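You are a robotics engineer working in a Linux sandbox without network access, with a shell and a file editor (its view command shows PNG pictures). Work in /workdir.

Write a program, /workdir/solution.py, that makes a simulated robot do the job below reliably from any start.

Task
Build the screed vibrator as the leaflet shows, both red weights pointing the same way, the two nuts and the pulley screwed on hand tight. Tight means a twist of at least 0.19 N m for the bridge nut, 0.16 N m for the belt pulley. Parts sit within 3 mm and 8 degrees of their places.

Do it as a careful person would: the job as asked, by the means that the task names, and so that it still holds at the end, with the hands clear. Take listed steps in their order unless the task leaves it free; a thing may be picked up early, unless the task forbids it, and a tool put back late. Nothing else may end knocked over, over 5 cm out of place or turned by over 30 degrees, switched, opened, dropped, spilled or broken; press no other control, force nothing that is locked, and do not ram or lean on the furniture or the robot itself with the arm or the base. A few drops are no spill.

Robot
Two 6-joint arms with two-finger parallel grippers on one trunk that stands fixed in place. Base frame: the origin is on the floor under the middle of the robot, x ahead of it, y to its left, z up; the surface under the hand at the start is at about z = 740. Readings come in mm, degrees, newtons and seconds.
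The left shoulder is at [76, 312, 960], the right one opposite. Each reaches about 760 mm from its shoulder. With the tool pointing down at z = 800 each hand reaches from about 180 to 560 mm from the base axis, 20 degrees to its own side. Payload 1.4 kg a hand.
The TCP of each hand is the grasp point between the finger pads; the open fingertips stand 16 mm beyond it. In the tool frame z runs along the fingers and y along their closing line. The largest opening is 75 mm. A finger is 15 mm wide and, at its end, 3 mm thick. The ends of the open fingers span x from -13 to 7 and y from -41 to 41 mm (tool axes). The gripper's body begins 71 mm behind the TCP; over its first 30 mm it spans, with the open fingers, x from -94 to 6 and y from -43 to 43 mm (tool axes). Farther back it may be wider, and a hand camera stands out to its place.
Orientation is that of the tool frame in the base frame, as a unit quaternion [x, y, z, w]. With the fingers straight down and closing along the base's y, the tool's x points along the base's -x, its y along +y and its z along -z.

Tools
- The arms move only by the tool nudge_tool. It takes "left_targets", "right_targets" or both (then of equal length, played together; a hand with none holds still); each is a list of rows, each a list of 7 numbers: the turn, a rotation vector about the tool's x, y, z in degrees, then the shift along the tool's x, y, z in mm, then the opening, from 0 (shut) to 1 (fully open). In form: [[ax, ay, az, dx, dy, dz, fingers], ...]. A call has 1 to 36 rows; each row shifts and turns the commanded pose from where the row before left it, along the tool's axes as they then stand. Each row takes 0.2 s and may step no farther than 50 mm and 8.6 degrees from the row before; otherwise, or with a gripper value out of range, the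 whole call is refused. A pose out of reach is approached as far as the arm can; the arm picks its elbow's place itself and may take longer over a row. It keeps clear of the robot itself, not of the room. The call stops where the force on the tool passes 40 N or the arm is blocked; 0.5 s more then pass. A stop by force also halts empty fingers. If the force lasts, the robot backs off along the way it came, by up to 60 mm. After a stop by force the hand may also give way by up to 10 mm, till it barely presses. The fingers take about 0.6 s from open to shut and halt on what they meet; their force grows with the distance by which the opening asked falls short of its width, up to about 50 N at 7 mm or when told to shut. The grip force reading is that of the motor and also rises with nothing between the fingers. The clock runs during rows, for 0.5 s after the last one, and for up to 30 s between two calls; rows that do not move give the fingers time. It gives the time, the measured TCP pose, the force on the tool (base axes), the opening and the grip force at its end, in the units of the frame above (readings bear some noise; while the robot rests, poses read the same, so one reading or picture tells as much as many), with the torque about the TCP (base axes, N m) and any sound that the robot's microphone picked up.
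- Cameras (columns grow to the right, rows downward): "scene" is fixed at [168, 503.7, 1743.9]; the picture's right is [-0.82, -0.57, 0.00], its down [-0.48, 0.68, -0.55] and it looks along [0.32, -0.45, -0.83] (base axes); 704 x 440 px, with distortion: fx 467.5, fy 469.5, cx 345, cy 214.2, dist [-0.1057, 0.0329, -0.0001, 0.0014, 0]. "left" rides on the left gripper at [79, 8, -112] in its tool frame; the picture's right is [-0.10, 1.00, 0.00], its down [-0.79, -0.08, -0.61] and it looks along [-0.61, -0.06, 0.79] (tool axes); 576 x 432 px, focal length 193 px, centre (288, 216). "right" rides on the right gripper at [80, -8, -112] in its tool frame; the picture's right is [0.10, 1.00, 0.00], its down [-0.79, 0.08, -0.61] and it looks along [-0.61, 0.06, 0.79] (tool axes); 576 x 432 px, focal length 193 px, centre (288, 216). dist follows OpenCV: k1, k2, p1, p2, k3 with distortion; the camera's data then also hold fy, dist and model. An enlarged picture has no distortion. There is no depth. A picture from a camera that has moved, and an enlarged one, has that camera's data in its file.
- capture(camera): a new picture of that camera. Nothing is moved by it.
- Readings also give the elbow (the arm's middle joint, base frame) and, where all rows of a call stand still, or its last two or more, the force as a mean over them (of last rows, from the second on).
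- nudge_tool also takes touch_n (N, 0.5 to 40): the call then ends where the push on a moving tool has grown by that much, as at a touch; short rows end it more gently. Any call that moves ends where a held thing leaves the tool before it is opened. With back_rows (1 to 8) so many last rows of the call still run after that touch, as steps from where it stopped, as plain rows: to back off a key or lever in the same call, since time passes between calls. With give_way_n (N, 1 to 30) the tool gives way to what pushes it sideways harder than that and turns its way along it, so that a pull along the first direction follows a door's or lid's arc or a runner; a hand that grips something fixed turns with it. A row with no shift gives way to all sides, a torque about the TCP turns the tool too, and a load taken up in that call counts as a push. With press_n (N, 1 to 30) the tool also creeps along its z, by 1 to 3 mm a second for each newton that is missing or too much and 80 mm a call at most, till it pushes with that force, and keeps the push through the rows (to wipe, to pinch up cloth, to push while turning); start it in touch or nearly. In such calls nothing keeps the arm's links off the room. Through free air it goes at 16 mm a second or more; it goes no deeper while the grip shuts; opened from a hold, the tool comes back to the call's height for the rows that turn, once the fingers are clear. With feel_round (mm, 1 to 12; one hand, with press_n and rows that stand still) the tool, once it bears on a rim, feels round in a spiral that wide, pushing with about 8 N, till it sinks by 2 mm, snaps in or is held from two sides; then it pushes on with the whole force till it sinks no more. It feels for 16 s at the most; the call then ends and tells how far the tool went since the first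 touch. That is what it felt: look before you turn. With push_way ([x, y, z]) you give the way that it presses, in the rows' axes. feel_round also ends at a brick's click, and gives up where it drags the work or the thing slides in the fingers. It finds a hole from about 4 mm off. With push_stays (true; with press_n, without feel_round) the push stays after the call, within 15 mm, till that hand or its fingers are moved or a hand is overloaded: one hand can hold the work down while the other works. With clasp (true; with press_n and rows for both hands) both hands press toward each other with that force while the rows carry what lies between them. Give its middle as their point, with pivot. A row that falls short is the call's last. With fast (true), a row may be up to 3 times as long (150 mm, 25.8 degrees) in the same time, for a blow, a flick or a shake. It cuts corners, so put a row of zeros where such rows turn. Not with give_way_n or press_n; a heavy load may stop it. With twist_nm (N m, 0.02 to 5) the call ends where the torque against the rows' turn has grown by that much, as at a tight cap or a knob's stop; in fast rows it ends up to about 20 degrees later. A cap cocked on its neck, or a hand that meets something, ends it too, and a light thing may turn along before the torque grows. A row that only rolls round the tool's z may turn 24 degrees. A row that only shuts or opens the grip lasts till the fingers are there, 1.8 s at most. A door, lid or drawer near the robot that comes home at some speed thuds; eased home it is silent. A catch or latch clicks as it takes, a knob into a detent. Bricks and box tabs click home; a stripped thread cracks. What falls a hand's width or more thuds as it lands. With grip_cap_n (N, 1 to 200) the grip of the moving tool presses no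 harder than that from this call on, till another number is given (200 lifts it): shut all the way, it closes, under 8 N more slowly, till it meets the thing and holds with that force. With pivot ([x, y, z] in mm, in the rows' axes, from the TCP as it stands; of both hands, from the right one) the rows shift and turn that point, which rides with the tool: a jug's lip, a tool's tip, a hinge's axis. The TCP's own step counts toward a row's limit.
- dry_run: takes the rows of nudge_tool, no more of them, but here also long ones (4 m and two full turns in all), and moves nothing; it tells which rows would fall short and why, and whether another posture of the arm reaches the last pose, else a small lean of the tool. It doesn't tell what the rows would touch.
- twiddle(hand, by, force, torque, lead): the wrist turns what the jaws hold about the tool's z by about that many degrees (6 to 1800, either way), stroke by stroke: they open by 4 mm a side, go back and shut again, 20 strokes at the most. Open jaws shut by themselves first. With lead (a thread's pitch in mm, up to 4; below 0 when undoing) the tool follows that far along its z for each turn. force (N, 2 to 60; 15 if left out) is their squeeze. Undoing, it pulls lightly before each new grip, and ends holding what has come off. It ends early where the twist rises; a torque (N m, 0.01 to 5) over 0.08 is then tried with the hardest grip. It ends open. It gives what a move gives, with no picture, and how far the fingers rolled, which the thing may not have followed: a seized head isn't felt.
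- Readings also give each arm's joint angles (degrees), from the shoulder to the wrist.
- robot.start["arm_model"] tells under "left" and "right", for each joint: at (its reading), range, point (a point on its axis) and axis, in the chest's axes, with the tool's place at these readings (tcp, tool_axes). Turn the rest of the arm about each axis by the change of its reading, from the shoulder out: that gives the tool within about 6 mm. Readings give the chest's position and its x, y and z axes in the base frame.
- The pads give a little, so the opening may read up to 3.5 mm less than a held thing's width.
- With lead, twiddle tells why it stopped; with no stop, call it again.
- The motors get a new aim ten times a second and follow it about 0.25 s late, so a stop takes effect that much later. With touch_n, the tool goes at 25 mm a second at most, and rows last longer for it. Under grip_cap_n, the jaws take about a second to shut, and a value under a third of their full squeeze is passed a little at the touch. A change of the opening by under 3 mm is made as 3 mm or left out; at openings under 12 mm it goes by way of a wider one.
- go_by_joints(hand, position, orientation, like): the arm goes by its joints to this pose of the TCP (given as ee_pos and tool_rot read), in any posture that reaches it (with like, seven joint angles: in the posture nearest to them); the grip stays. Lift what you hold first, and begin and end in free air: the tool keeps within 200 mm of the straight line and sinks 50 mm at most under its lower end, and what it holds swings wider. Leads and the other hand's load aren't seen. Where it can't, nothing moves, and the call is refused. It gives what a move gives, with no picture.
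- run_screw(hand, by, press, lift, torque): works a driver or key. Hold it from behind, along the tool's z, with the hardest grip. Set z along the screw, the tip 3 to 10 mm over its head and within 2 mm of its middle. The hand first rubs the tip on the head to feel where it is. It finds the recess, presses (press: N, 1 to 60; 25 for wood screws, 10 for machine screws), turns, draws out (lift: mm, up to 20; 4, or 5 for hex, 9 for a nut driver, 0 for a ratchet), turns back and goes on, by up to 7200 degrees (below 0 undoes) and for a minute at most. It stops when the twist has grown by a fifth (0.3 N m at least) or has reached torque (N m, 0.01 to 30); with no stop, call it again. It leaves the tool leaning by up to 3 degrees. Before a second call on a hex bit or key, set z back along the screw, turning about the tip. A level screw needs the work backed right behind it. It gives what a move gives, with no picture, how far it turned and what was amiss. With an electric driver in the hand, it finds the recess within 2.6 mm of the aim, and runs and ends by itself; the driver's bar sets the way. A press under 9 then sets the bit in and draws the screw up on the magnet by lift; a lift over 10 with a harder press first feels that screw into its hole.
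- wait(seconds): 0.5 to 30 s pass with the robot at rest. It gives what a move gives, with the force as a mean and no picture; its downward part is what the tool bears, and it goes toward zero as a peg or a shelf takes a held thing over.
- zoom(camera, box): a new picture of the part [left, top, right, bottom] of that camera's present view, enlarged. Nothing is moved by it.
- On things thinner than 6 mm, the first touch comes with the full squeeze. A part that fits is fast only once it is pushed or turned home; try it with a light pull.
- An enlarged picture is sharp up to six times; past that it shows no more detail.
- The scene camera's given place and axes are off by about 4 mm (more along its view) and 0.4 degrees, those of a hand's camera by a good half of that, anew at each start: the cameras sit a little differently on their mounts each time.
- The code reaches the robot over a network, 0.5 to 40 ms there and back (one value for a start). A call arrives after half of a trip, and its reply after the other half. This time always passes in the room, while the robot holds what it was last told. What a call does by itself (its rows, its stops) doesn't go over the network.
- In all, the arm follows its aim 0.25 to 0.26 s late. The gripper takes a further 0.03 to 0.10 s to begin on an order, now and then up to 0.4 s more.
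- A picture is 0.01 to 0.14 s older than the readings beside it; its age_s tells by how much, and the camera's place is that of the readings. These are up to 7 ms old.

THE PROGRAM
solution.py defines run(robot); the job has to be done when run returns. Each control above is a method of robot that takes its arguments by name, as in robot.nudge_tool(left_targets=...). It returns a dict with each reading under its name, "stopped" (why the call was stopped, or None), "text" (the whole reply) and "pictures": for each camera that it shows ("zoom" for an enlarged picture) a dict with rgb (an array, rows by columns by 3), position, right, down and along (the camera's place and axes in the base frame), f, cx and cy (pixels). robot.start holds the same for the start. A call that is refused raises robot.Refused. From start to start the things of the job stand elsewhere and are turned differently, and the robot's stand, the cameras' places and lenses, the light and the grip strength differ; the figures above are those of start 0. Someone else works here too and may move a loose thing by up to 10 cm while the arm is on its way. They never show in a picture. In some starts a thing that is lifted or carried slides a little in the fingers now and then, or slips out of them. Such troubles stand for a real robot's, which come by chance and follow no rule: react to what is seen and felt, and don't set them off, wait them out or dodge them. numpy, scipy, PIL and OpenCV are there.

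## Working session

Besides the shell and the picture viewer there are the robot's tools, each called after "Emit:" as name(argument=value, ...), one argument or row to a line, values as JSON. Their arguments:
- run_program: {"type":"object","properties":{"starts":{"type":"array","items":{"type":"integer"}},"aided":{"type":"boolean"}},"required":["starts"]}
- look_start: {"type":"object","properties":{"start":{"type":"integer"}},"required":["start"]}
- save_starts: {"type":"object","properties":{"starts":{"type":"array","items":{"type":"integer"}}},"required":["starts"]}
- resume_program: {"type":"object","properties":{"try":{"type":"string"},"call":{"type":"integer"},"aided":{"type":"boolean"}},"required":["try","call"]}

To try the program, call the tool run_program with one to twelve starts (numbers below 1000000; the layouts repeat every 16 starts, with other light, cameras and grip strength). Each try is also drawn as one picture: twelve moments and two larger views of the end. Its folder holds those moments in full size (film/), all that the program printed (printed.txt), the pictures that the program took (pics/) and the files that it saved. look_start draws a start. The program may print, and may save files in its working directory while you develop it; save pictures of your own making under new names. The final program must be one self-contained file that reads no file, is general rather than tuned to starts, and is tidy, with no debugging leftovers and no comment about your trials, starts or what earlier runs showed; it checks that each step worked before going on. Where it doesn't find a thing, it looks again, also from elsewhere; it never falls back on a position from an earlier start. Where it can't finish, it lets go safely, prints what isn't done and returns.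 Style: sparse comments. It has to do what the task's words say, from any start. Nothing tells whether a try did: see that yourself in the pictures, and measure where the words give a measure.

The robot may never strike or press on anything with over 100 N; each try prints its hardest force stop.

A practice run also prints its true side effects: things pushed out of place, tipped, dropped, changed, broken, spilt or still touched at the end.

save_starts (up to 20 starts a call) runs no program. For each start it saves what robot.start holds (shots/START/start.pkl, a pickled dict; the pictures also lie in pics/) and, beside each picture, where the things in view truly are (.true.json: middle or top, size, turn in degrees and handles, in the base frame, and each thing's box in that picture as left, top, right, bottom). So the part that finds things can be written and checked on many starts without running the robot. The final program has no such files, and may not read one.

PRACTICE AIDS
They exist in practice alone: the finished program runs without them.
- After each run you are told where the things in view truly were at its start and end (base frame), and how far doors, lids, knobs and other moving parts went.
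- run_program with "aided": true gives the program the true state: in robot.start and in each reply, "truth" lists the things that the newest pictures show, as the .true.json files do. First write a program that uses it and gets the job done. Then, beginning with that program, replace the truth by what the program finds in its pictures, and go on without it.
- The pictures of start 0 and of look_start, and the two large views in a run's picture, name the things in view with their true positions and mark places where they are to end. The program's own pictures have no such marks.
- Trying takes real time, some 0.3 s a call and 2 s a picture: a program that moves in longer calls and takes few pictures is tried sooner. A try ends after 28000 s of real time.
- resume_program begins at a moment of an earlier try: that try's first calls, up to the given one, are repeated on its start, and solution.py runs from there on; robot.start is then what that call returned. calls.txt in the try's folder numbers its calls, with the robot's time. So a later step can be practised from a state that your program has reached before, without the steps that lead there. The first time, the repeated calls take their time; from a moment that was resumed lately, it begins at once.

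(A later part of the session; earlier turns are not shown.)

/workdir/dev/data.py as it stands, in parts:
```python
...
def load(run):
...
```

View /workdir/start0/pics/000_scene.png

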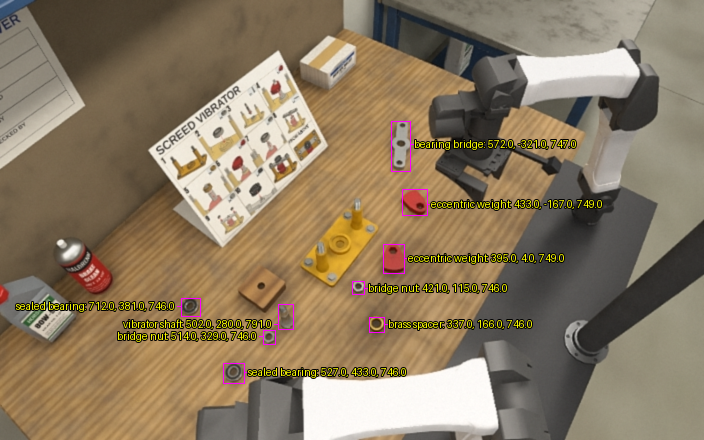

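```bash
cd /workdir; mkdir -p v; python3 mont.py v/maps.png 2 1 runs/043_start{0,5,6,10}/k/map.png; ls runs/043_start10/k runs/043_start5/k; cat mont.py; cat dev/m5.py | head -80
```

```text
runs/043_start10/k:
0010_fingers.jpg
0011_base.jpg
0013_base.jpg
0015_base.jpg
0017_base.jpg
0019_base.jpg
0021_base.jpg
0023_base.jpg
0027_fingers.jpg
0028_base.jpg
0030_base.jpg
0032_base.jpg
0036_blob.jpg
0037_blob.jpg
0038_blob.jpg
0039_around.jpg
0039_blob.jpg
0042_blob.jpg
0043_blob.jpg
0044_blob.jpg
0045_blob.jpg
0046_around.jpg
0046_blob.jpg
0049_blob.jpg
0050_around.jpg
0050_blob.jpg
0054_blob.jpg
0055_blob.jpg
0056_around.jpg
0056_blob.jpg
0059_blob.jpg
0060_around.jpg
0060_blob.jpg
0063_around.jpg
0063_blob.jpg
0066_blob.jpg
0067_blob.jpg
0068_around.jpg
0068_blob.jpg
0071_blob.jpg
0072_blob.jpg
0073_around.jpg
0073_blob.jpg
0075_around.jpg
0077_around.jpg
0080_around.jpg
0080_blob.jpg
0084_around.jpg
0084_blob.jpg
0087_blob.jpg
0088_around.jpg
0088_blob.jpg
0092_around.jpg
0092_blob.jpg
0095_blob.jpg
0096_blob.jpg
0097_around.jpg
0097_blob.jpg
0099_around.jpg
0101_around.jpg
0103_around.jpg
0105_around.jpg
0107_around.jpg
0111_around.jpg
0111_blob.jpg
0114_blob.jpg
0115_blob.jpg
0116_blob.jpg
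0117_around.jpg
0117_blob.jpg
0120_blob.jpg
0121_around.jpg
0121_blob.jpg
0124_around.jpg
0124_blob.jpg
0127_around.jpg
0130_blob.jpg
0131_around.jpg
0131_blob.jpg
0134_blob.jpg
0135_around.jpg
0135_blob.jpg
0138_around.jpg
0138_blob.jpg
0140_around.jpg
0143_around.jpg
0143_blob.jpg
0145_around.jpg
0147_around.jpg
map.png

runs/043_start5/k:
0010_fingers.jpg
0011_base.jpg
0013_base.jpg
0015_base.jpg
0017_base.jpg
0019_base.jpg
0021_base.jpg
0023_base.jpg
0027_fingers.jpg
0028_base.jpg
0030_base.jpg
0034_blob.jpg
0035_around.jpg
0035_blob.jpg
0038_around.jpg
0038_blob.jpg
0040_around.jpg
0043_blob.jpg
0044_blob.jpg
0045_around.jpg
0045_blob.jpg
0048_blob.jpg
0049_blob.jpg
0050_blob.jpg
0051_blob.jpg
0052_around.jpg
0052_blob.jpg
0054_around.jpg
0057_blob.jpg
0058_blob.jpg
0059_around.jpg
0059_blob.jpg
0062_around.jpg
0062_blob.jpg
0065_around.jpg
0067_around.jpg
map.png
import sys
from PIL import Image
def mont(files,out,cols=2,scale=1.0):
    ims=[Image.open(f).convert('RGB') if isinstance(f,str) else Image.fromarray(f) for f in files]
    w=max(i.width for i in ims);h=max(i.height for i in ims)
    w=int(w*scale);h=int(h*scale)
    rows=(len(ims)+cols-1)//cols
    M=Image.new('RGB',(w*cols,h*rows))
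    for k,i in enumerate(ims):
        if scale!=1: i=i.resize((int(i.width*scale),int(i.height*scale)),Image.LANCZOS)
        M.paste(i,((k%cols)*w,(k//cols)*h))
    M.save(out)
if __name__=='__main__':
    mont(sys.argv[4:],sys.argv[1],int(sys.argv[2]),float(sys.argv[3]))
NAMES={v:k for k,v in KINDS.items()}
def fetch(b,w,part,goals,rises,hover,fin0=None):
    for _ in range(6):
        t0=time.time(); P=Planner(b,part); fin=fin0 or P.finishes(goals,rises); plan=P.from_pose(part.pose,fin); direct=plan is not None
        if not direct: plan=P.detour(P.starts(part.pose),fin); log('detour',plan.goal[:3,3],bearing_of(plan.goal[:,0]),time.time()-t0)
        h=plan.hand
        log('plan',plan.hand.name,plan.score,plan.gap,180-lean_of(plan.grip),bearing_of(-(plan.goal@plan.grip)[:,0]))
        try:
            assert w.take(part,plan)
            if not direct:
                b.travel(h,h.joints_for(shift(z=30)@plan.goal@inv(part.in_hand))); h.settle(shift(z=8)@plan.goal@inv(part.in_hand),1.5,3); down(h,12)
                part.pose=upright(h.pose()@part.in_hand); part.pose[2,3]=b.level; h.held=None; part.state='loose'; h.set_jaws(part.kind.width+14); h.slide(shift(z=55)); continue
            b.travel(h,h.joints_for(shift(z=hover)@plan.goal@inv(part.in_hand)))
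            w.inspect(h); return plan
        except Slipped as e:
            log('SLIP',e); T=upright(h.pose()@part.in_hand); part.state='loose'; h.held=None
            h.set_jaws(part.kind.width+14); h.slide(shift(z=60)); h.zoom(0,0,576)
            d=b.base.pose[:3,3]-(520,50,740)
            t=min((t for t in b.robot.truth if t['name']==NAMES[part.kind]),key=lambda t:norm(np.array(t['centre'])[:2]-T[:2,3]+d[:2])); print(t)
            part.pose=shift(*d)@from_truth(t).pose
def show(w,h,goal,tag):
    w.orient(h); e=w.offset(h,goal); print(tag,e[0].round(1),e[1].round(1),tr(w.bench.robot,NAMES[h.held.kind]))
def down(h,d,step=3): h.play(between(h.command,shift(z=-d)@h.command,step,4))
def push(h,F,n=4):
    qa=inverse(h.side,h.command); qb=inverse(h.side,h.reading)+h.lean(h.held.in_hand[:3,3],np.array([0,0,-F]))
    return h.drive([qa+(qb-qa)*min(1,k/n) for k in range(1,n+3)])
def letgo(w,h,up=40):
    part=h.held; push(h,0.5); part.pose=h.pose()@part.in_hand; h.held=None; part.state='fitted'
    h.set_jaws(part.kind.width+12); h.slide(shift(z=up),8); w.orient(h); w.sight(h,part,7)
    print('left at',(inv(w.bench.base.pose)@part.pose)[:3,3],bearing_of((inv(w.bench.base.pose)@part.pose)[:,0]),tr(w.bench.robot,NAMES[part.kind]))
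def begin(robot):
    b=Bench(robot); b.get_bearings(); robot.capture(camera='scene'); truth=robot.truth
    seed(b,truth); blk=[t for t in truth if t['name']=='shaft block']
    if blk:
        d=(b.base.pose@shift(80,200))[:3,3]-np.r_[blk[0]['centre'][:2],740]
        for p in b.parts: p.pose=shift(*d)@p.pose
    return b
def thread_on(b,w,part,goals,top,within=1):
    rise=top+5-(goals[0][2,3]-b.level)
    plan=fetch(b,w,part,goals,tuple(np.linspace(0,rise+14,5)),rise+22); h=plan.hand; goal=plan.goal
    w.aim(h,shift(z=rise)@goal,within); show(w,h,goal,'hover')
    down(h,rise+4); show(w,h,goal,'down')
    for F in (3,3,6):
        z=w.offset(h,goal)[0][2]
        if z<1: break
        push(h,F); show(w,h,goal,F)
        z2=w.offset(h,goal)[0][2]
        if 2<z2<z-3: push(h,.5); down(h,z2+2); show(w,h,goal,'down')
    w.inspect(h)
    letgo(w,h,40)
def sight_shaft(w,hand):
    b=w.bench; shaft=[p for p in b.parts if p.kind is SHAFT][0]
    stand=b.base.pose@shift(z=SEAT_FLOOR+.2)@spin(bearing_of((inv(b.base.pose)@shaft.pose)[:,0]))
    view=hand.look(apply(stand,(0,0,85)),32); into=inv(hand.camera(view)); others=b.screens(view,[shaft])
    poses=[into@stand@shift(z=6)@frame(rot(v))@shift(z=-6) for v in disc(6,1.5)]
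    t=time.time()
    fit=view.find(SHAFT.shape[3:],poses,disc(1.5,.5)@(into@stand)[:3,:3].T,.4,(2,2,3,.5,.5,.5),others)
    keep('shaft',view,SHAFT.shape[3:],fit.pose,others)
    E=inv(stand)@inv(into)@fit.pose; log('shaft',fit.quality,fit.seen,E[:3,3],rotvec(E),apply(E,(0,0,95)),time.time()-t,tr(b.robot,'vibrator shaft'))
    shaft.pose=inv(into)@fit.pose
    return shaft.pose
def along(h,v,step=3): return h.play(between(h.command,shift(*v)@h.command,step,4))
TIPS=np.array([FINGER_FRONT-.7,0,14.6])
def pushp(h,F,point=TIPS,n=4,way=-UP):
    qa=inverse(h.side,h.command); qb=inverse(h.side,h.reading)+h.lean(point,F*way)
    return h.drive([qa+(qb-qa)*min(1,k/n) for k in range(1,n+3)])
def tips_to(w,h,R,p,within=.8,rise=12):
    goal=frame(R,p-R@TIPS)
    for i in range(6):
        w.orient(h); miss,turn=h.error(goal,TIPS); log('tips',miss,turn)
        if norm(miss[:2])<within and abs(miss[2])<2 and i: return
        t=apply(h.pose(),TIPS); h.swoop(h.corrected(shift(*(t+miss*(1 if i<2 else .7)))@frame(rot(turn*(i<2)))@shift(*-t)),rise)
def about(p,a,dz=0): return shift(*p)@frame(rz(a),(0,0,dz))@shift(*np.negative(p))
def turn(h,p,angle,dz,step=8,rest=1,**o):
    here=h.pose(); lead=inverse(h.side,h.command)-inverse(h.side,h.reading); n=int(np.ceil(abs(angle)/step))
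    qs=[h.joints_for(about(p,angle*i/n,dz*i/n)@here)+lead for i in range(1,n+1)]
    return h.drive(qs+qs[-1:]*rest,**o)
def heading(h): return bearing_of(h.pose()[:,1])-90
def run(robot):
    robot=Rec(robot); QUIET.update(['cal','base','yellow','fingers','orient','grip error','sight','aim','held'])
```

View /workdir/v/maps.png

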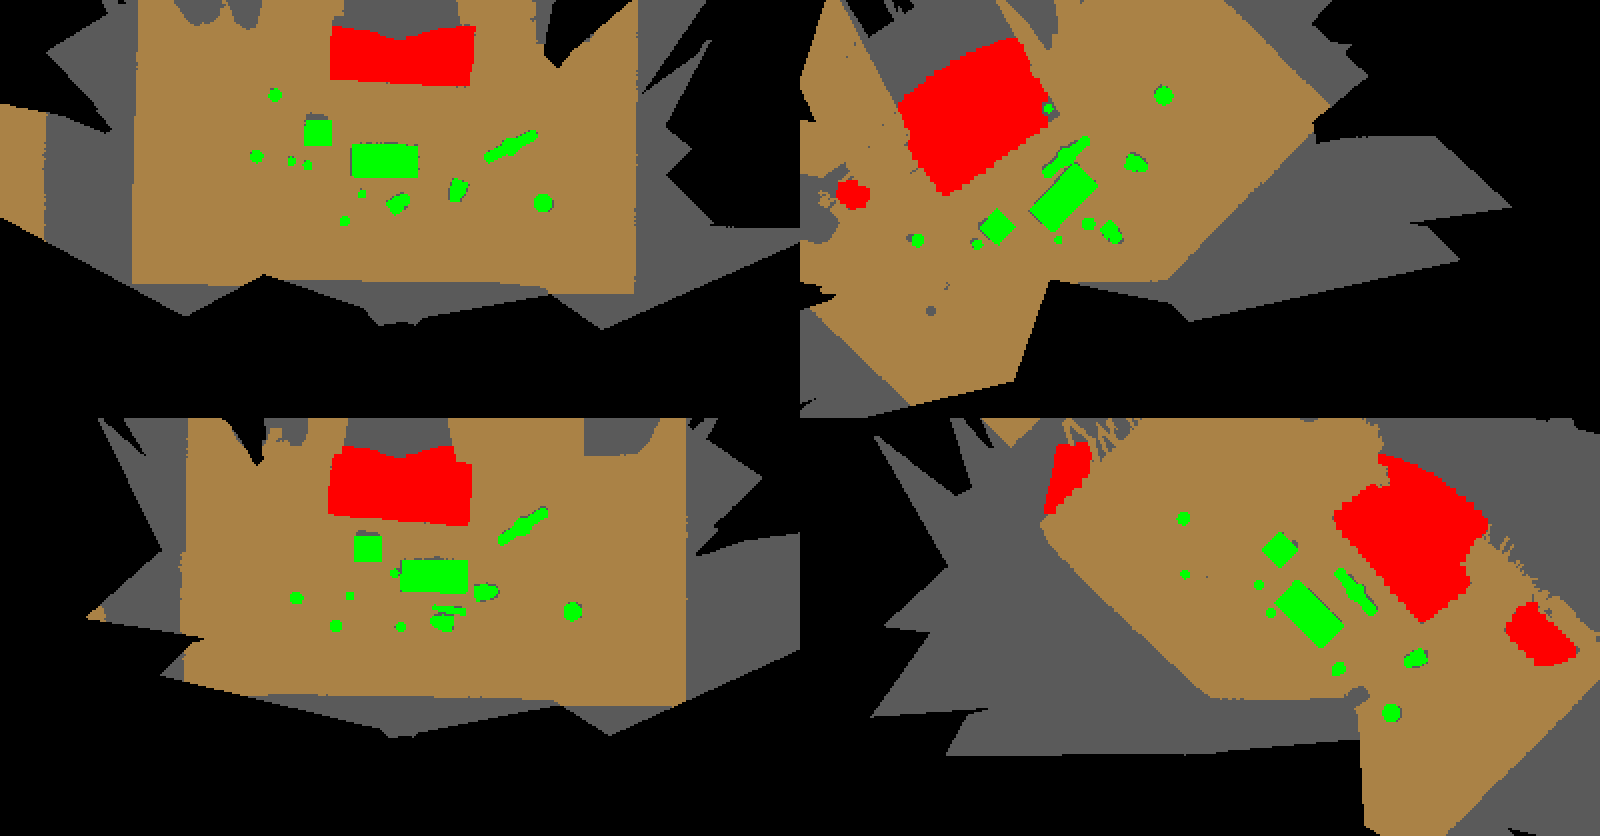

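```bash
cd /workdir; python3 mont.py v/a.jpg 3 0.62 runs/043_start10/k/00{39,46,50,56,60,63,68,73,75}_around.jpg; python3 mont.py v/b.jpg 3 0.62 runs/043_start5/k/00*_around.jpg;  grep -a blob runs/043_start{0,5,6,10}/printed.txt | cut -d/ -f2- | sed 's/printed.txt://' | head -120
```

```text
043_start0/[43] blob [605.13 245.84 750.53] 68.06 shaft 0.79
043_start0/[44] blob [390.71   3.81 750.53] 47.88 weight 0.94
043_start0/[45] blob [336.78 163.24 750.53] 17.83 spacer 0.88
043_start0/[46] blob [ 438.07 -168.19  750.53] 50.01 weight 0.99
043_start0/[47] blob [515.49 321.18 750.53] 17.38 nut 0.98
043_start0/[48] blob [420.18 110.26 750.53] 15.88 nut 1.0
043_start0/[49] blob [ 744.81 -137.68  750.53] 35.36 nut 0.45
043_start0/[52] blob [ 393.14 -431.56  750.53] 42.34 pulley 0.86
043_start0/[53] blob [ 536.33 -269.91  750.53] 25.86 shaft 0.41
043_start0/[56] blob [616.52 243.02 750.53] 54.88 block 0.88
043_start0/[57] blob [531.73 428.02 750.53] 21.32 bearing 0.93
043_start0/[58] blob [716.27 372.67 750.53] 22.08 bearing 0.91
043_start0/[63] blob [634.95 822.08 750.53] 98.48 block 0.43
043_start0/[73] blob [ 557.35 -326.08  750.53] 97.04 bridge 1.0
043_start0/[78] blob [ 525.07 -753.75  750.53] 147.53 block 0.32
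043_start5/[34] blob [297.38 260.57 749.91] 40.75 weight 0.95
043_start5/[35] blob [506.88 189.99 749.91] 42.37 weight 0.99
043_start5/[38] blob [711.19 107.6  749.91] 38.4 pulley 0.88
043_start5/[43] blob [329.43 331.28 749.91] 20.23 bearing 0.85
043_start5/[44] blob [500.12 435.79 749.91] 58.64 bridge 1.0
043_start5/[45] blob [282.14 423.09 749.91] 14.13 nut 1.0
043_start5/[48] blob [318.57 609.86 749.91] 62.51 block 0.94
043_start5/[49] blob [267.81 664.32 749.91] 20.61 spacer 0.9
043_start5/[50] blob [279.07 846.68 749.91] 26.65 bearing 0.94
043_start5/[51] blob [654.27 439.54 749.91] 47.37 nut 0.65
043_start5/[52] blob [326.62 283.66 749.91] 25.92 weight 0.99
043_start5/[57] blob [142.19 764.79 749.91] 33.16 shaft 0.91
043_start5/[58] blob [ 69.01 799.79 749.91] 15.8 nut 1.0
043_start5/[59] blob [ 423.27 1019.08  749.91] 98.61 weight 0.54
043_start5/[62] blob [ 389.62 1022.85  749.91] 44.82 weight 0.54
043_start6/[43] blob [ 689.49 -176.58  749.35] 128.84 nut 0.51
043_start6/[44] blob [607.04 112.8  749.35] 63.54 block 0.93
043_start6/[45] blob [ 402.58 -129.5   749.35] 77.85 weight 0.98
043_start6/[46] blob [461.04 307.95 749.35] 21.75 bearing 0.85
043_start6/[47] blob [377.1  188.9  749.35] 21.51 bearing 0.93
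043_start6/[48] blob [372.96  -1.28 749.35] 19.04 spacer 0.85
043_start6/[49] blob [467.03 147.41 749.35] 16.77 nut 0.97
043_start6/[50] blob [ 428.25 -187.23  749.35] 16.69 shaft 0.79
043_start6/[51] blob [531.81  20.   749.35] 13.52 nut 0.98
043_start6/[54] blob [ 478.81 -256.88  749.35] 51.0 weight 0.98
043_start6/[66] blob [ 670.25 -363.18  749.35] 98.43 bridge 0.99
043_start6/[69] blob [ 418.48 -519.13  749.35] 33.87 pulley 0.82
043_start10/[36] blob [ 239.62 -406.1   750.16] 23.59 nut 0.68
043_start10/[37] blob [ 484.72 -170.76  750.16] 22.55 spacer 0.85
043_start10/[38] blob [525.21  47.37 750.16] 15.76 nut 0.9
043_start10/[39] blob [517.32 -23.89 750.16] 15.45 nut 0.87
043_start10/[42] blob [ 605.51 -237.25  750.16] 67.54 block 0.81
043_start10/[43] blob [531.09  47.46 750.16] 16.42 nut 1.0
043_start10/[44] blob [695.78  47.45 750.16] 21.76 bearing 0.76
043_start10/[45] blob [ 412.32 -212.52  750.16] 21.17 shaft 0.35
043_start10/[46] blob [523.07 -23.18 750.16] 15.9 nut 0.94
043_start10/[49] blob [517.74  54.65 750.16] 16.19 nut 0.91
043_start10/[50] blob [509.54 -14.72 750.16] 15.73 nut 0.9
043_start10/[54] blob [ 415.13 -213.8   750.16] 16.07 shaft 0.69
043_start10/[55] blob [534.5   50.13 750.16] 18.76 nut 0.86
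043_start10/[56] blob [527.33 -22.34 750.16] 16.99 nut 1.0
043_start10/[59] blob [536.93  48.59 750.16] 18.71 nut 0.98
043_start10/[60] blob [528.84 -24.19 750.16] 16.56 nut 1.0
043_start10/[63] blob [ 511.72 -178.24  750.16] 20.02 nut 0.36
043_start10/[66] blob [ 468.85 -477.45  750.16] 100.5 bridge 1.0
043_start10/[67] blob [536.49  46.92 750.16] 20.82 nut 0.93
043_start10/[68] blob [529.72 -23.81 750.16] 16.44 nut 0.9
043_start10/[71] blob [ 279.26 -648.32  750.16] 43.9 weight 0.94
043_start10/[72] blob [ 257.52 -424.9   750.16] 23.51 bearing 0.91
043_start10/[73] blob [ 686.57 -422.29  750.16] 72.85 bridge 0.37
043_start10/[80] blob [ 116.72 -577.05  750.16] 30.87 pulley 0.74
043_start10/[84] blob [522.55  50.76 750.16] 15.53 nut 0.91
043_start10/[87] blob [519.43 -19.12 750.16] 15.92 nut 0.91
043_start10/[88] blob [527.63  51.34 750.16] 15.52 nut 0.99
043_start10/[92] blob [529.24 -23.39 750.16] 16.8 nut 0.98
043_start10/[95] blob [538.52  49.26 750.16] 19.08 nut 1.0
043_start10/[96] blob [531.2  -23.13 750.16] 16.11 nut 0.99
043_start10/[97] blob [ 511.89 -178.02  750.16] 15.36 spacer 0.86
043_start10/[111] blob [526.38  45.27 750.16] 16.94 nut 0.89
043_start10/[114] blob [526.21 -27.1  750.16] 15.72 nut 0.95
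043_start10/[115] blob [532.87  44.49 750.16] 17.67 nut 1.0
043_start10/[116] blob [ 416.77 -444.95  750.16] 17.14 nut 0.19
043_start10/[117] blob [ 482.15 -384.43  750.16] 14.11 pulley 0.19
043_start10/[120] blob [518.92 -17.04 750.16] 17.59 nut 0.93
043_start10/[121] blob [526.39  52.65 750.16] 15.62 nut 0.99
043_start10/[124] blob [513.15 -19.01 750.16] 13.82 nut 0.92
043_start10/[130] blob [536.6   48.02 750.16] 17.53 nut 1.0
043_start10/[131] blob [530.23 -24.71 750.16] 14.49 nut 1.0
043_start10/[134] blob [537.56  50.03 750.16] 19.17 nut 1.0
043_start10/[135] blob [530.17 -21.75 750.16] 18.64 nut 0.9
043_start10/[138] blob [535.39  49.01 750.16] 19.69 nut 0.89
043_start10/[143] blob [ 623.04 -295.95  750.16] 14.0 shaft 0.15
```

View /workdir/v/a.jpg

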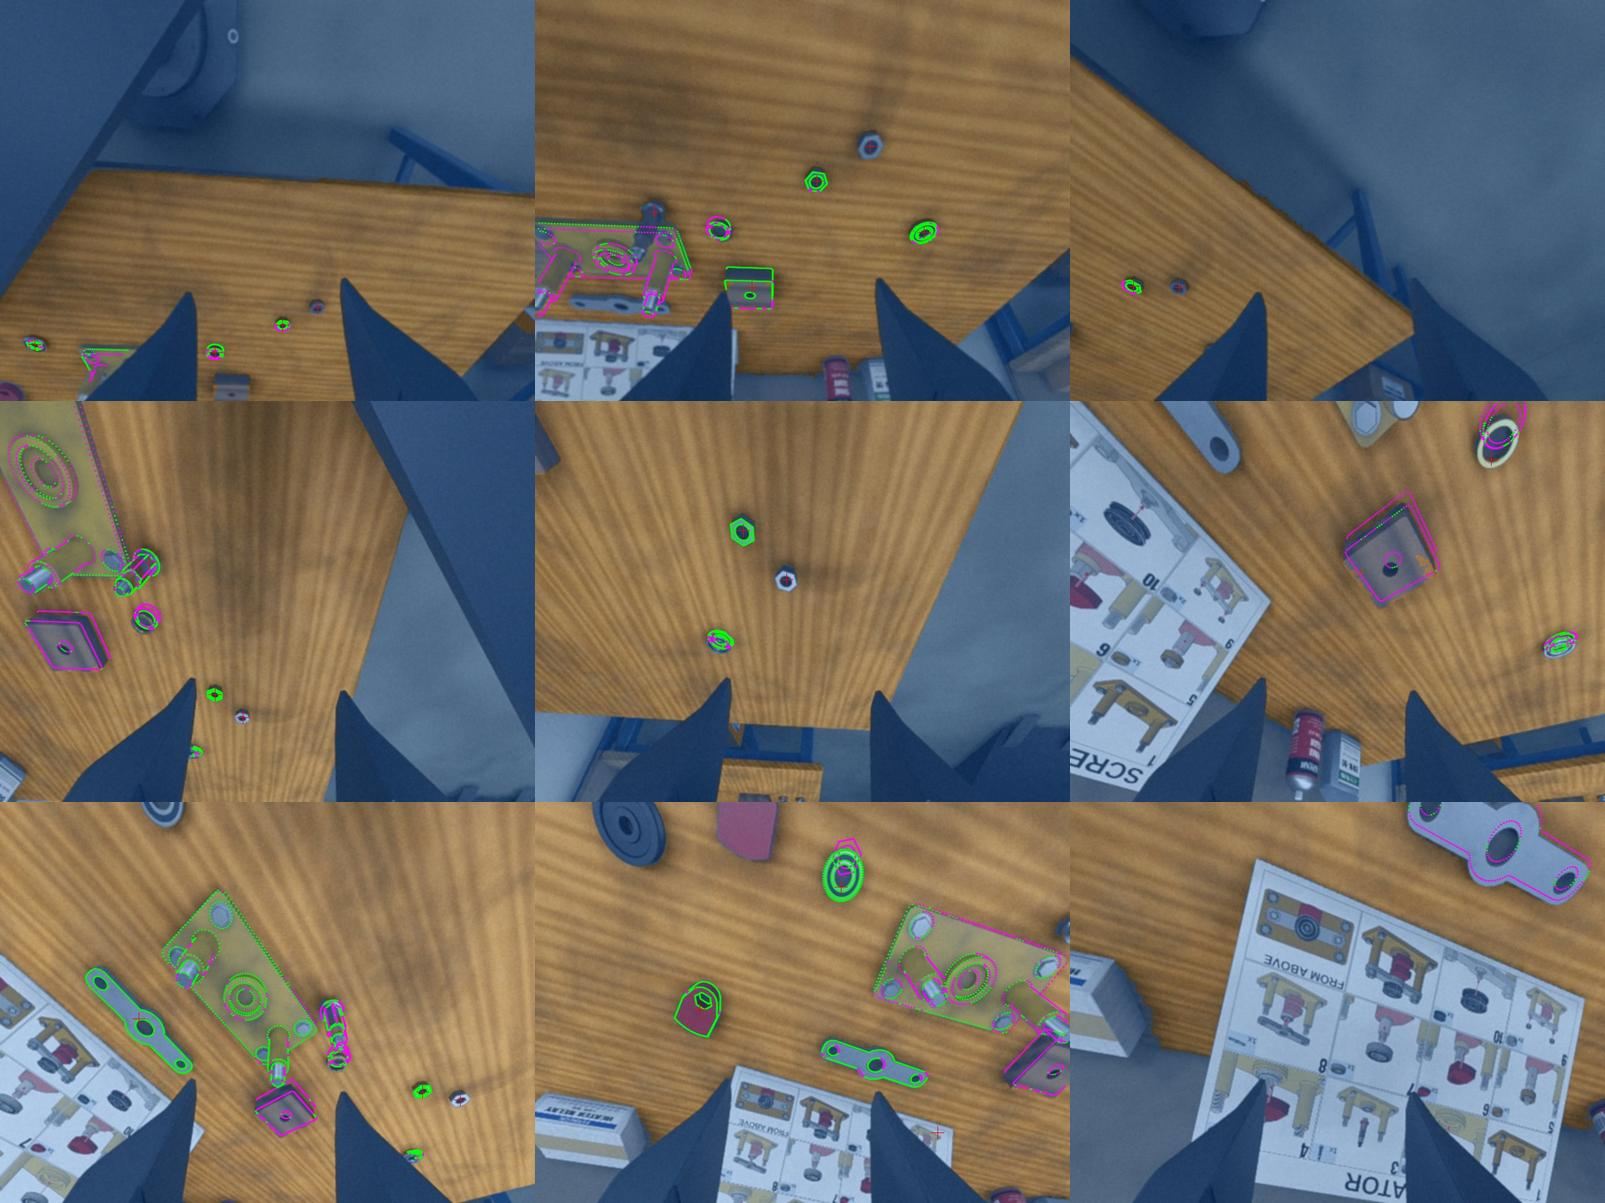

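View /workdir/v/b.jpg

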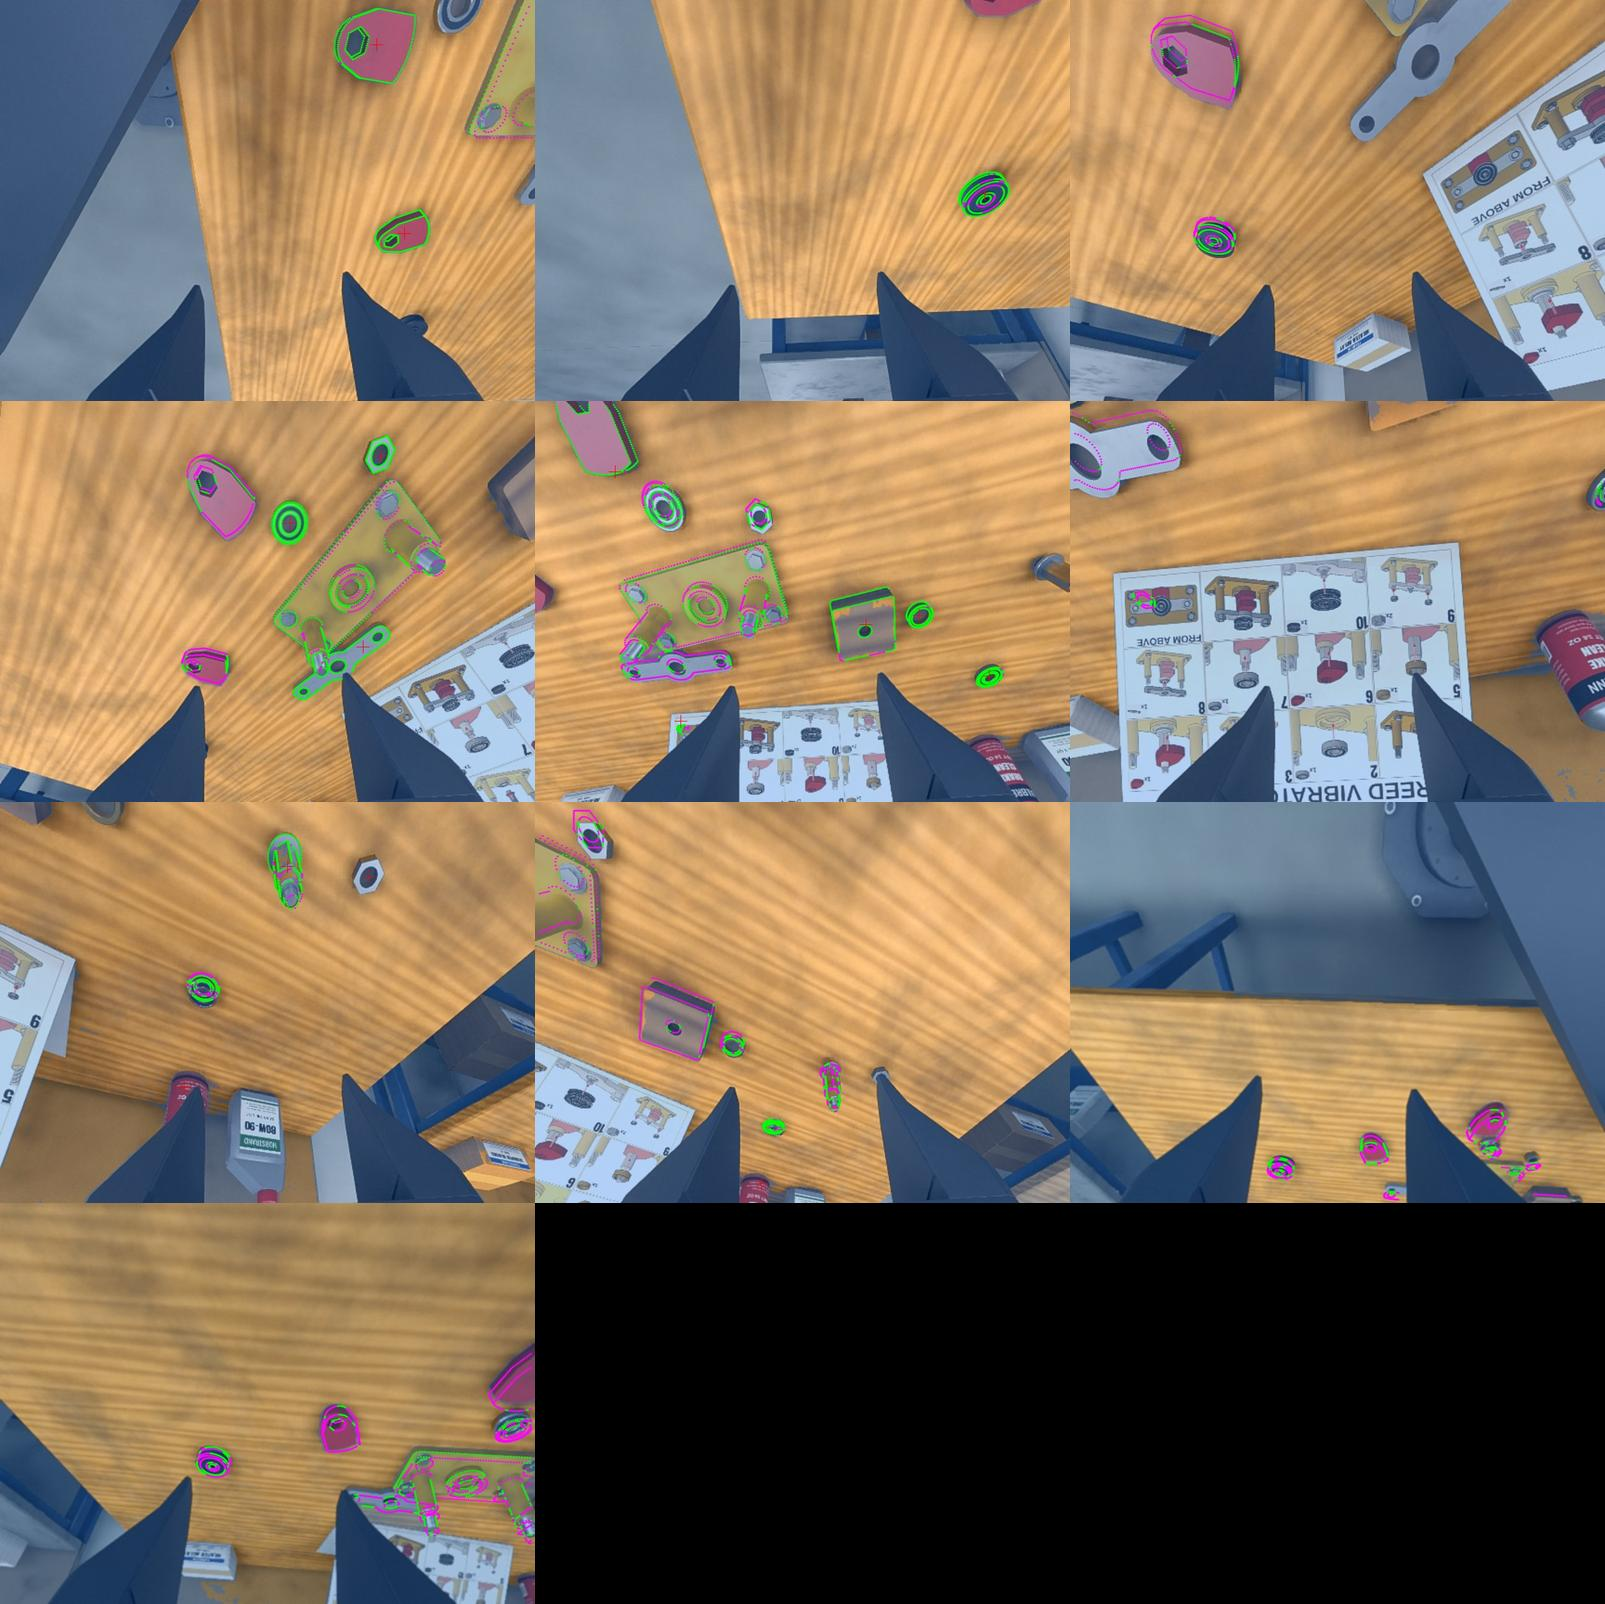

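```bash
cd /workdir; python3 mont.py v/a.jpg 3 0.6 runs/043_start10/k/0{077,080,105,107,111,145}_around.jpg; cd dev; cat > t7.py <<'E'
import json,glob,numpy as np
for s in range(16):
    T={}
    for f in glob.glob(f'/workdir/shots/{s}/pics/*.true.json'):
        d=json.load(open(f))
        for t in (d if isinstance(d,list) else d.get('things',d.get('truth'))): T[(t['name'],tuple(np.round(t['centre'][:2])))]=t
    print(s,' '.join(f"{n.split()[-1][:3]}({int(c[0])},{int(c[1])})" for n,c in sorted(T)))
E
python3 t7.py
```

```text
0 bri(572,-321) pul(401,-424) spa(337,166) nut(421,115) nut(514,329) wei(395,4) wei(433,-167) bea(527,433) bea(712,381) sha(502,280)
1 bri(580,-544) pul(421,-316) spa(692,-26) nut(502,338) nut(559,395) wei(468,-70) wei(542,-315) bea(368,-189) bea(544,69) sha(500,295)
2 bri(663,105) pul(458,79) spa(416,344) nut(355,538) nut(618,530) wei(437,-261) wei(603,-108) bea(271,606) bea(487,550) blo(600,450) sha(565,128)
3 bri(452,-513) pul(373,-131) spa(396,86) nut(560,295) nut(729,232) wei(471,-343) wei(563,-239) bea(508,151) bea(634,-69) sha(444,-145)
4 bri(560,-299) pul(475,-94) spa(462,392) nut(367,271) nut(420,145) wei(394,1) wei(657,-5) bea(497,176) bea(598,382) sha(681,179)
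5 bri(527,394) pul(707,101) spa(267,662) nut(71,790) nut(279,423) wei(293,258) wei(503,183) bea(283,842) bea(326,330) blo(318,601) sha(141,747)
6 bri(671,-362) pul(418,-514) spa(368,-1) nut(458,151) nut(528,19) wei(382,-125) wei(472,-258) bea(368,191) bea(450,312) sha(420,-145)
7 bri(684,-259) pul(467,-338) spa(502,175) nut(398,334) nut(490,281) wei(327,-126) wei(524,-93) bea(417,105) bea(546,501) sha(407,263)
8 bri(597,-154) pul(414,-350) spa(521,143) nut(393,56) nut(405,349) wei(325,-32) wei(425,-67) bea(526,279) bea(619,83) sha(459,431)
9 bri(671,-350) pul(541,-519) spa(346,289) nut(412,98) nut(443,176) wei(369,-232) wei(569,-250) bea(483,30) bea(624,329) sha(600,-133)
10 bri(468,-473) pul(106,-575) spa(489,-184) nut(518,-30) nut(526,42) wei(153,-470) wei(266,-646) bea(240,-420) bea(694,41) sha(406,-220)
11 bri(583,-354) pul(372,-232) spa(484,532) nut(563,492) nut(749,374) wei(405,113) wei(539,-109) bea(304,154) bea(481,403) sha(410,239)
12 bri(509,-227) pul(549,-325) spa(582,258) nut(372,261) nut(481,262) wei(301,-119) wei(500,88) bea(379,55) bea(506,362) sha(614,397)
13 bri(539,-236) pul(603,-395) spa(597,64) nut(587,244) nut(763,328) wei(378,-127) wei(393,-275) bea(383,136) bea(437,60) sha(672,280)
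14 bri(641,-91) pul(522,-249) spa(449,82) nut(509,259) nut(545,452) wei(269,-48) wei(389,-260) bea(421,21) bea(482,367) sha(456,237)
15 bri(575,422) pul(687,102) spa(39,542) nut(389,528) nut(471,535) wei(421,133) wei(613,162) bea(159,460) bea(372,308) blo(283,636) sha(486,400)
```

View /workdir/v/a.jpg

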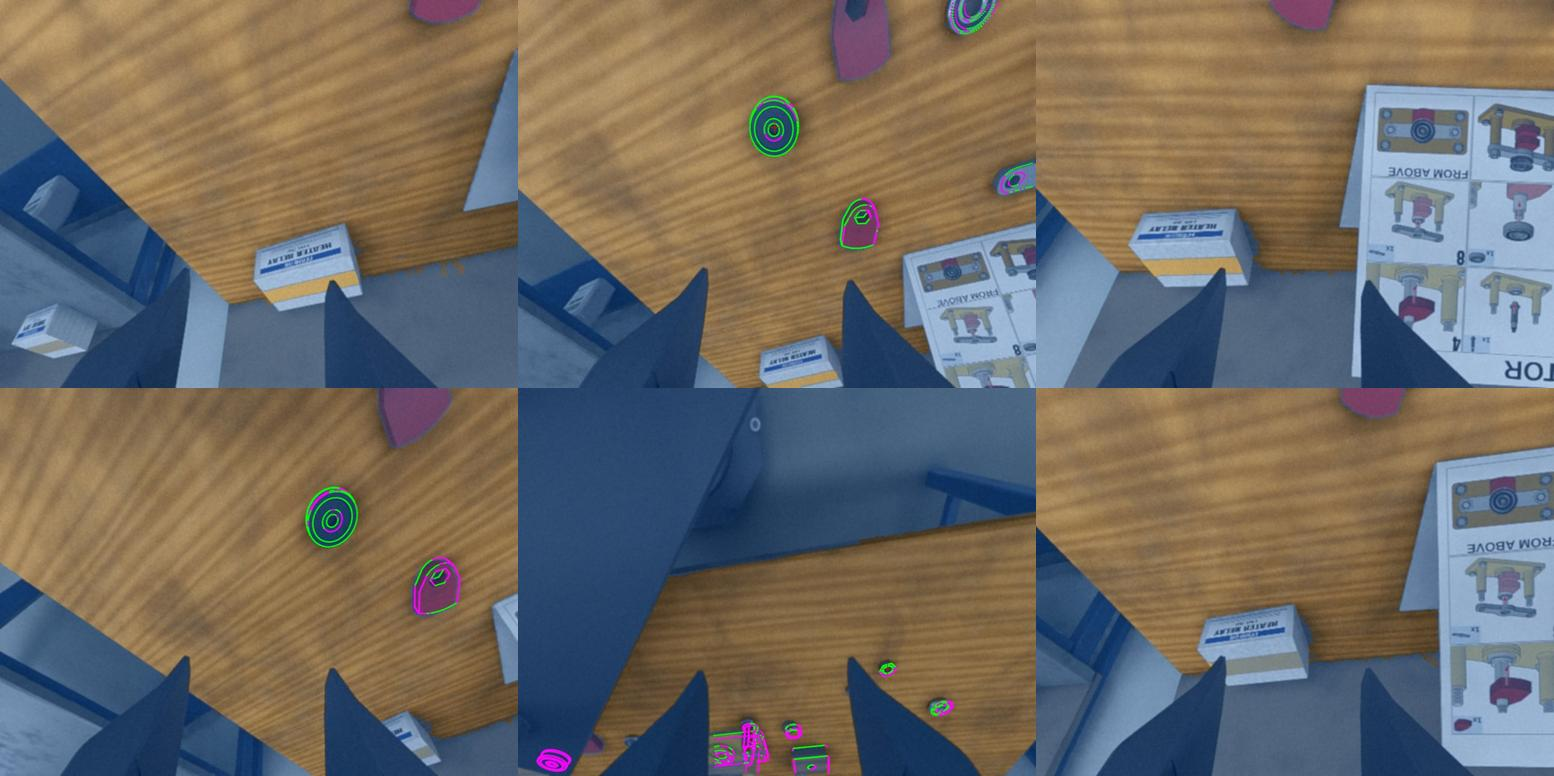

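```bash
cd /workdir; sed -n '79,200p' dev/m5.py; for r in 033 036 040 041 042; do echo "=== $r"; f=$(ls runs/${r}_start0/*.py 2>/dev/null | head -1); echo $f; [ -n "$f" ] && awk '/^def run\(robot\)/{p=1} p' $f | head -60; done; ls runs/042_start0
```

```text
def run(robot):
    robot=Rec(robot); QUIET.update(['cal','base','yellow','fingers','orient','grip error','sight','aim','held'])
    def rel():
        robot.capture(camera='scene'); a=tr(robot,'belt pulley'); s=tr(robot,'vibrator shaft') or tr(robot,'eccentric weight'); print('  rel',wrap(a[4]-s[4]),a,s)
    try:
        b=restore(robot,'/workdir/runs/040_start0/s23.pkl'); w=Worker(b); B=b.base.pose
        h=b.hands[0]; p=apply(B,(0,0,110)); rel()
        h.set_jaws(75); turn(h,p,120,3); goal=frame(None,apply(B,(0,0,110)))@grip_on(PULLEY,30,29,2); w.orient(h); h.settle(goal,1.2,2); h.set_jaws(0)
        for F,S in ((0,0),(3,8),(3,15),(15,15),(20,22)):
            side=h.pose()[:3,1]; f=-F*UP+S*side
            pushp(h,1,PAD,way=f)
            for k in range(3):
                y0=heading(h); r=turn(h,p,-7,0,rest=3)
                tq=h.torque+np.cross(h.pose()[:3,3]-p,h.force)/1000
                print(F,S,round(heading(h)-y0,1),h.force,h.torque[2],round(tq[2],2),round(h.opening,1))
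            rel()
        pushp(h,0,PAD)
    finally: savelog()
=== 033
runs/033_start0/solution.py
def run(robot):
    robot=Rec(robot); QUIET.update(['cal','base','yellow','fingers','orient','grip error'])
    try:
        b=restore(robot,'/workdir/runs/031_start0/s9.pkl'); w=Worker(b); B=b.base.pose
        part=b.parts[5]; h=[h for h in b.hands if h.held][0]
        w.orient(h); print(tr(robot,'sealed bearing'))
        part.pose=h.pose()@part.in_hand; h.held=None; part.state='fitted'
        h.set_jaws(54); w.orient(h); print(tr(robot,'sealed bearing')); h.slide(shift(z=40),8); w.orient(h); w.sight(h,part,7);print(tr(robot,'sealed bearing'),tr(robot,'vibrator shaft'))
        dump(b,'s10')
        R=tool_axes(-25,20); top=apply(part.pose,(0,0,12)); h.jaws=26
        b.travel(h,h.joints_for(frame(R,top+25*UP-R@TIPS)))
        tips_to(w,h,R,top+5*UP); down(h,7)
        for F in (2,4,7,10,14,18,23,28):
            pushp(h,F); w.orient(h); t=apply(inv(B)@h.pose(),TIPS); print(F,t,tr(robot,'sealed bearing'),tr(robot,'vibrator shaft'))
            if t[2]<101: break
        pushp(h,0); h.slide(shift(z=40),8); w.orient(h); print(tr(robot,'sealed bearing'),tr(robot,'vibrator shaft'))
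        part.pose=B@shift(z=88); dump(b,'s11')
    finally: savelog()
=== 036
runs/036_start0/solution.py
def run(robot):
    robot=Rec(robot); QUIET.update(['cal','base','yellow','fingers','orient','grip error','sight'])
    try:
        b=restore(robot,'/workdir/runs/035_start0/s17.pkl'); w=Worker(b); B=b.base.pose
        h=[h for h in b.hands if h.held][0]; part=h.held; h.held=None; part.state='fitted'; p=apply(B,(0,72,117)); z=117
        for i in range(24):
            yaw=heading(h); z-=2/3
            h.set_jaws(46); turn(h,p,120,3)
            goal=frame(None,apply(B,(0,72,max(z,104.5))))@grip_on(NUT,yaw+120,22,3)
            if i<2: w.orient(h)
            e0=h.error(goal,PAD); h.settle(goal,1.2,2); e=h.error(goal,PAD)
            h.set_jaws(0); e1=h.error(goal,PAD); y0=heading(h)
            r=turn(h,p,-120,-.67,twist_nm=.35)
            if i%3==0 or r:
                w.orient(h); print(i,e0[0].round(1),e[0].round(1),e1[0].round(1),round(h.opening,1),round(heading(h)-y0),r,tr(robot,'bridge nut',(520,122)),h.torque[2],extra(h.reply))
            if r: break
        dump(b,'s18')
    finally: savelog()
=== 040
runs/040_start0/solution.py
def run(robot):
    robot=Rec(robot); QUIET.update(['cal','base','yellow','fingers','orient','grip error','sight','aim','held'])
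    try:
        b=restore(robot,'/workdir/runs/036_start0/s18.pkl'); w=Worker(b); B=b.base.pose
        h=b.hands[0]; h.set_jaws(46); h.slide(shift(z=50)); b.parts[8].pose=B@shift(0,72,104); b.parts[6].pose=B@shift(z=90)@spin(90)
        part=b.parts[9]
        fin=[Plan(0,h,grip_on(PULLEY,t,29,2),goal=B@shift(0,0,120)@spin(30-t)) for t in range(0,360,10)]
        plan=fetch(b,w,part,None,None,25,fin); goal=plan.goal
        w.aim(h,goal@shift(z=6),.5); show(w,h,goal,'hover')
        down(h,12); push(h,2); show(w,h,goal,'push')
        p=goal[:3,3]; z=h.pose()@part.in_hand; z=z[2,3]-b.level
        r=turn(h,p,-120,-.58); show(w,h,goal,r); print(tr(robot,'vibrator shaft')); h.held=None
        for i in range(20):
            z=max(109,z-.58)
            h.set_jaws(75); turn(h,p,120,3)
            goal=frame(None,apply(B,(0,0,z)))@grip_on(PULLEY,30,29,2)
            if i==0: w.orient(h)
            h.settle(goal,1.2,2); e=h.error(goal,PAD)
            h.set_jaws(0); y0=heading(h); tq=[]
            for k in range(3):
                r=turn(h,p,-40,-.19,twist_nm=.35); tq.append(float(h.torque[2]))
                if r: break
            w.orient(h); s=tr(robot,'vibrator shaft'); print(i,round(heading(h)-y0),r,tr(robot,'belt pulley')[2:],s[3:],tq,extra(h.reply))
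            if r or abs(wrap(s[4]+90))>130: break
        dump(b,'s23')
    finally: savelog()
=== 041
runs/041_start0/solution.py
def run(robot):
    robot=Rec(robot); QUIET.update(['cal','base','yellow','fingers','orient','grip error','sight','aim','held'])
    try:
        b=restore(robot,'/workdir/runs/040_start0/s23.pkl'); w=Worker(b); B=b.base.pose
        h=b.hands[0]; p=apply(B,(0,0,110)); w.orient(h); print(tr(robot,'belt pulley'),tr(robot,'vibrator shaft'))
        h.set_jaws(75); turn(h,p,120,3); goal=frame(None,apply(B,(0,0,110)))@grip_on(PULLEY,30,29,2); w.orient(h); h.settle(goal,1.2,2); h.set_jaws(0)
        for F,way in ((0,-UP),(15,-UP),(30,-UP),(15,rz(-60)[:,0]),(28,rz(-80)[:,0])):
            pushp(h,F,PAD,way=way)
            for k in range(3):
                y0=heading(h); r=turn(h,p,-7,0,rest=3); dq=inverse(h.side,h.command)-inverse(h.side,h.reading)
                J=h.jacobian(apply(inv(h.pose()),p)); q=inverse(h.side,h.reading)
                W=np.array([rotvec(h.model(q+e)@inv(h.model(q-e))) for e in np.eye(6)/2]).T
                wr=np.linalg.solve(np.vstack([J,np.radians(W)]).T,dq*STIFFNESS)
                print(F,round(heading(h)-y0,1),h.force,h.torque,wr[:3],wr[3:]/1000)
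            w.orient(h); print(tr(robot,'belt pulley'),tr(robot,'vibrator shaft'))
        pushp(h,0,PAD)
    finally: savelog()
=== 042
runs/042_start0/solution.py
def run(robot):
    robot=Rec(robot); QUIET.update(['cal','base','yellow','fingers','orient','grip error','sight','aim','held'])
    def rel():
        robot.capture(camera='scene'); a=tr(robot,'belt pulley'); s=tr(robot,'vibrator shaft') or tr(robot,'eccentric weight'); print('  rel',wrap(a[4]-s[4]),a,s)
    try:
        b=restore(robot,'/workdir/runs/040_start0/s23.pkl'); w=Worker(b); B=b.base.pose
        h=b.hands[0]; p=apply(B,(0,0,110)); rel()
        h.set_jaws(75); turn(h,p,120,3); goal=frame(None,apply(B,(0,0,110)))@grip_on(PULLEY,30,29,2); w.orient(h); h.settle(goal,1.2,2); h.set_jaws(0)
        for F,S in ((0,0),(3,8),(3,15),(15,15),(20,22)):
            side=h.pose()[:3,1]; f=-F*UP+S*side
            pushp(h,1,PAD,way=f)
            for k in range(3):
                y0=heading(h); r=turn(h,p,-7,0,rest=3)
                tq=h.torque+np.cross(h.pose()[:3,3]-p,h.force)/1000
                print(F,S,round(heading(h)-y0,1),h.force,h.torque[2],round(tq[2],2),round(h.opening,1))
            rel()
        pushp(h,0,PAD)
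    finally: savelog()
calls.txt
film
film.png
k
log.pkl
pics
printed.txt
solution.py
```

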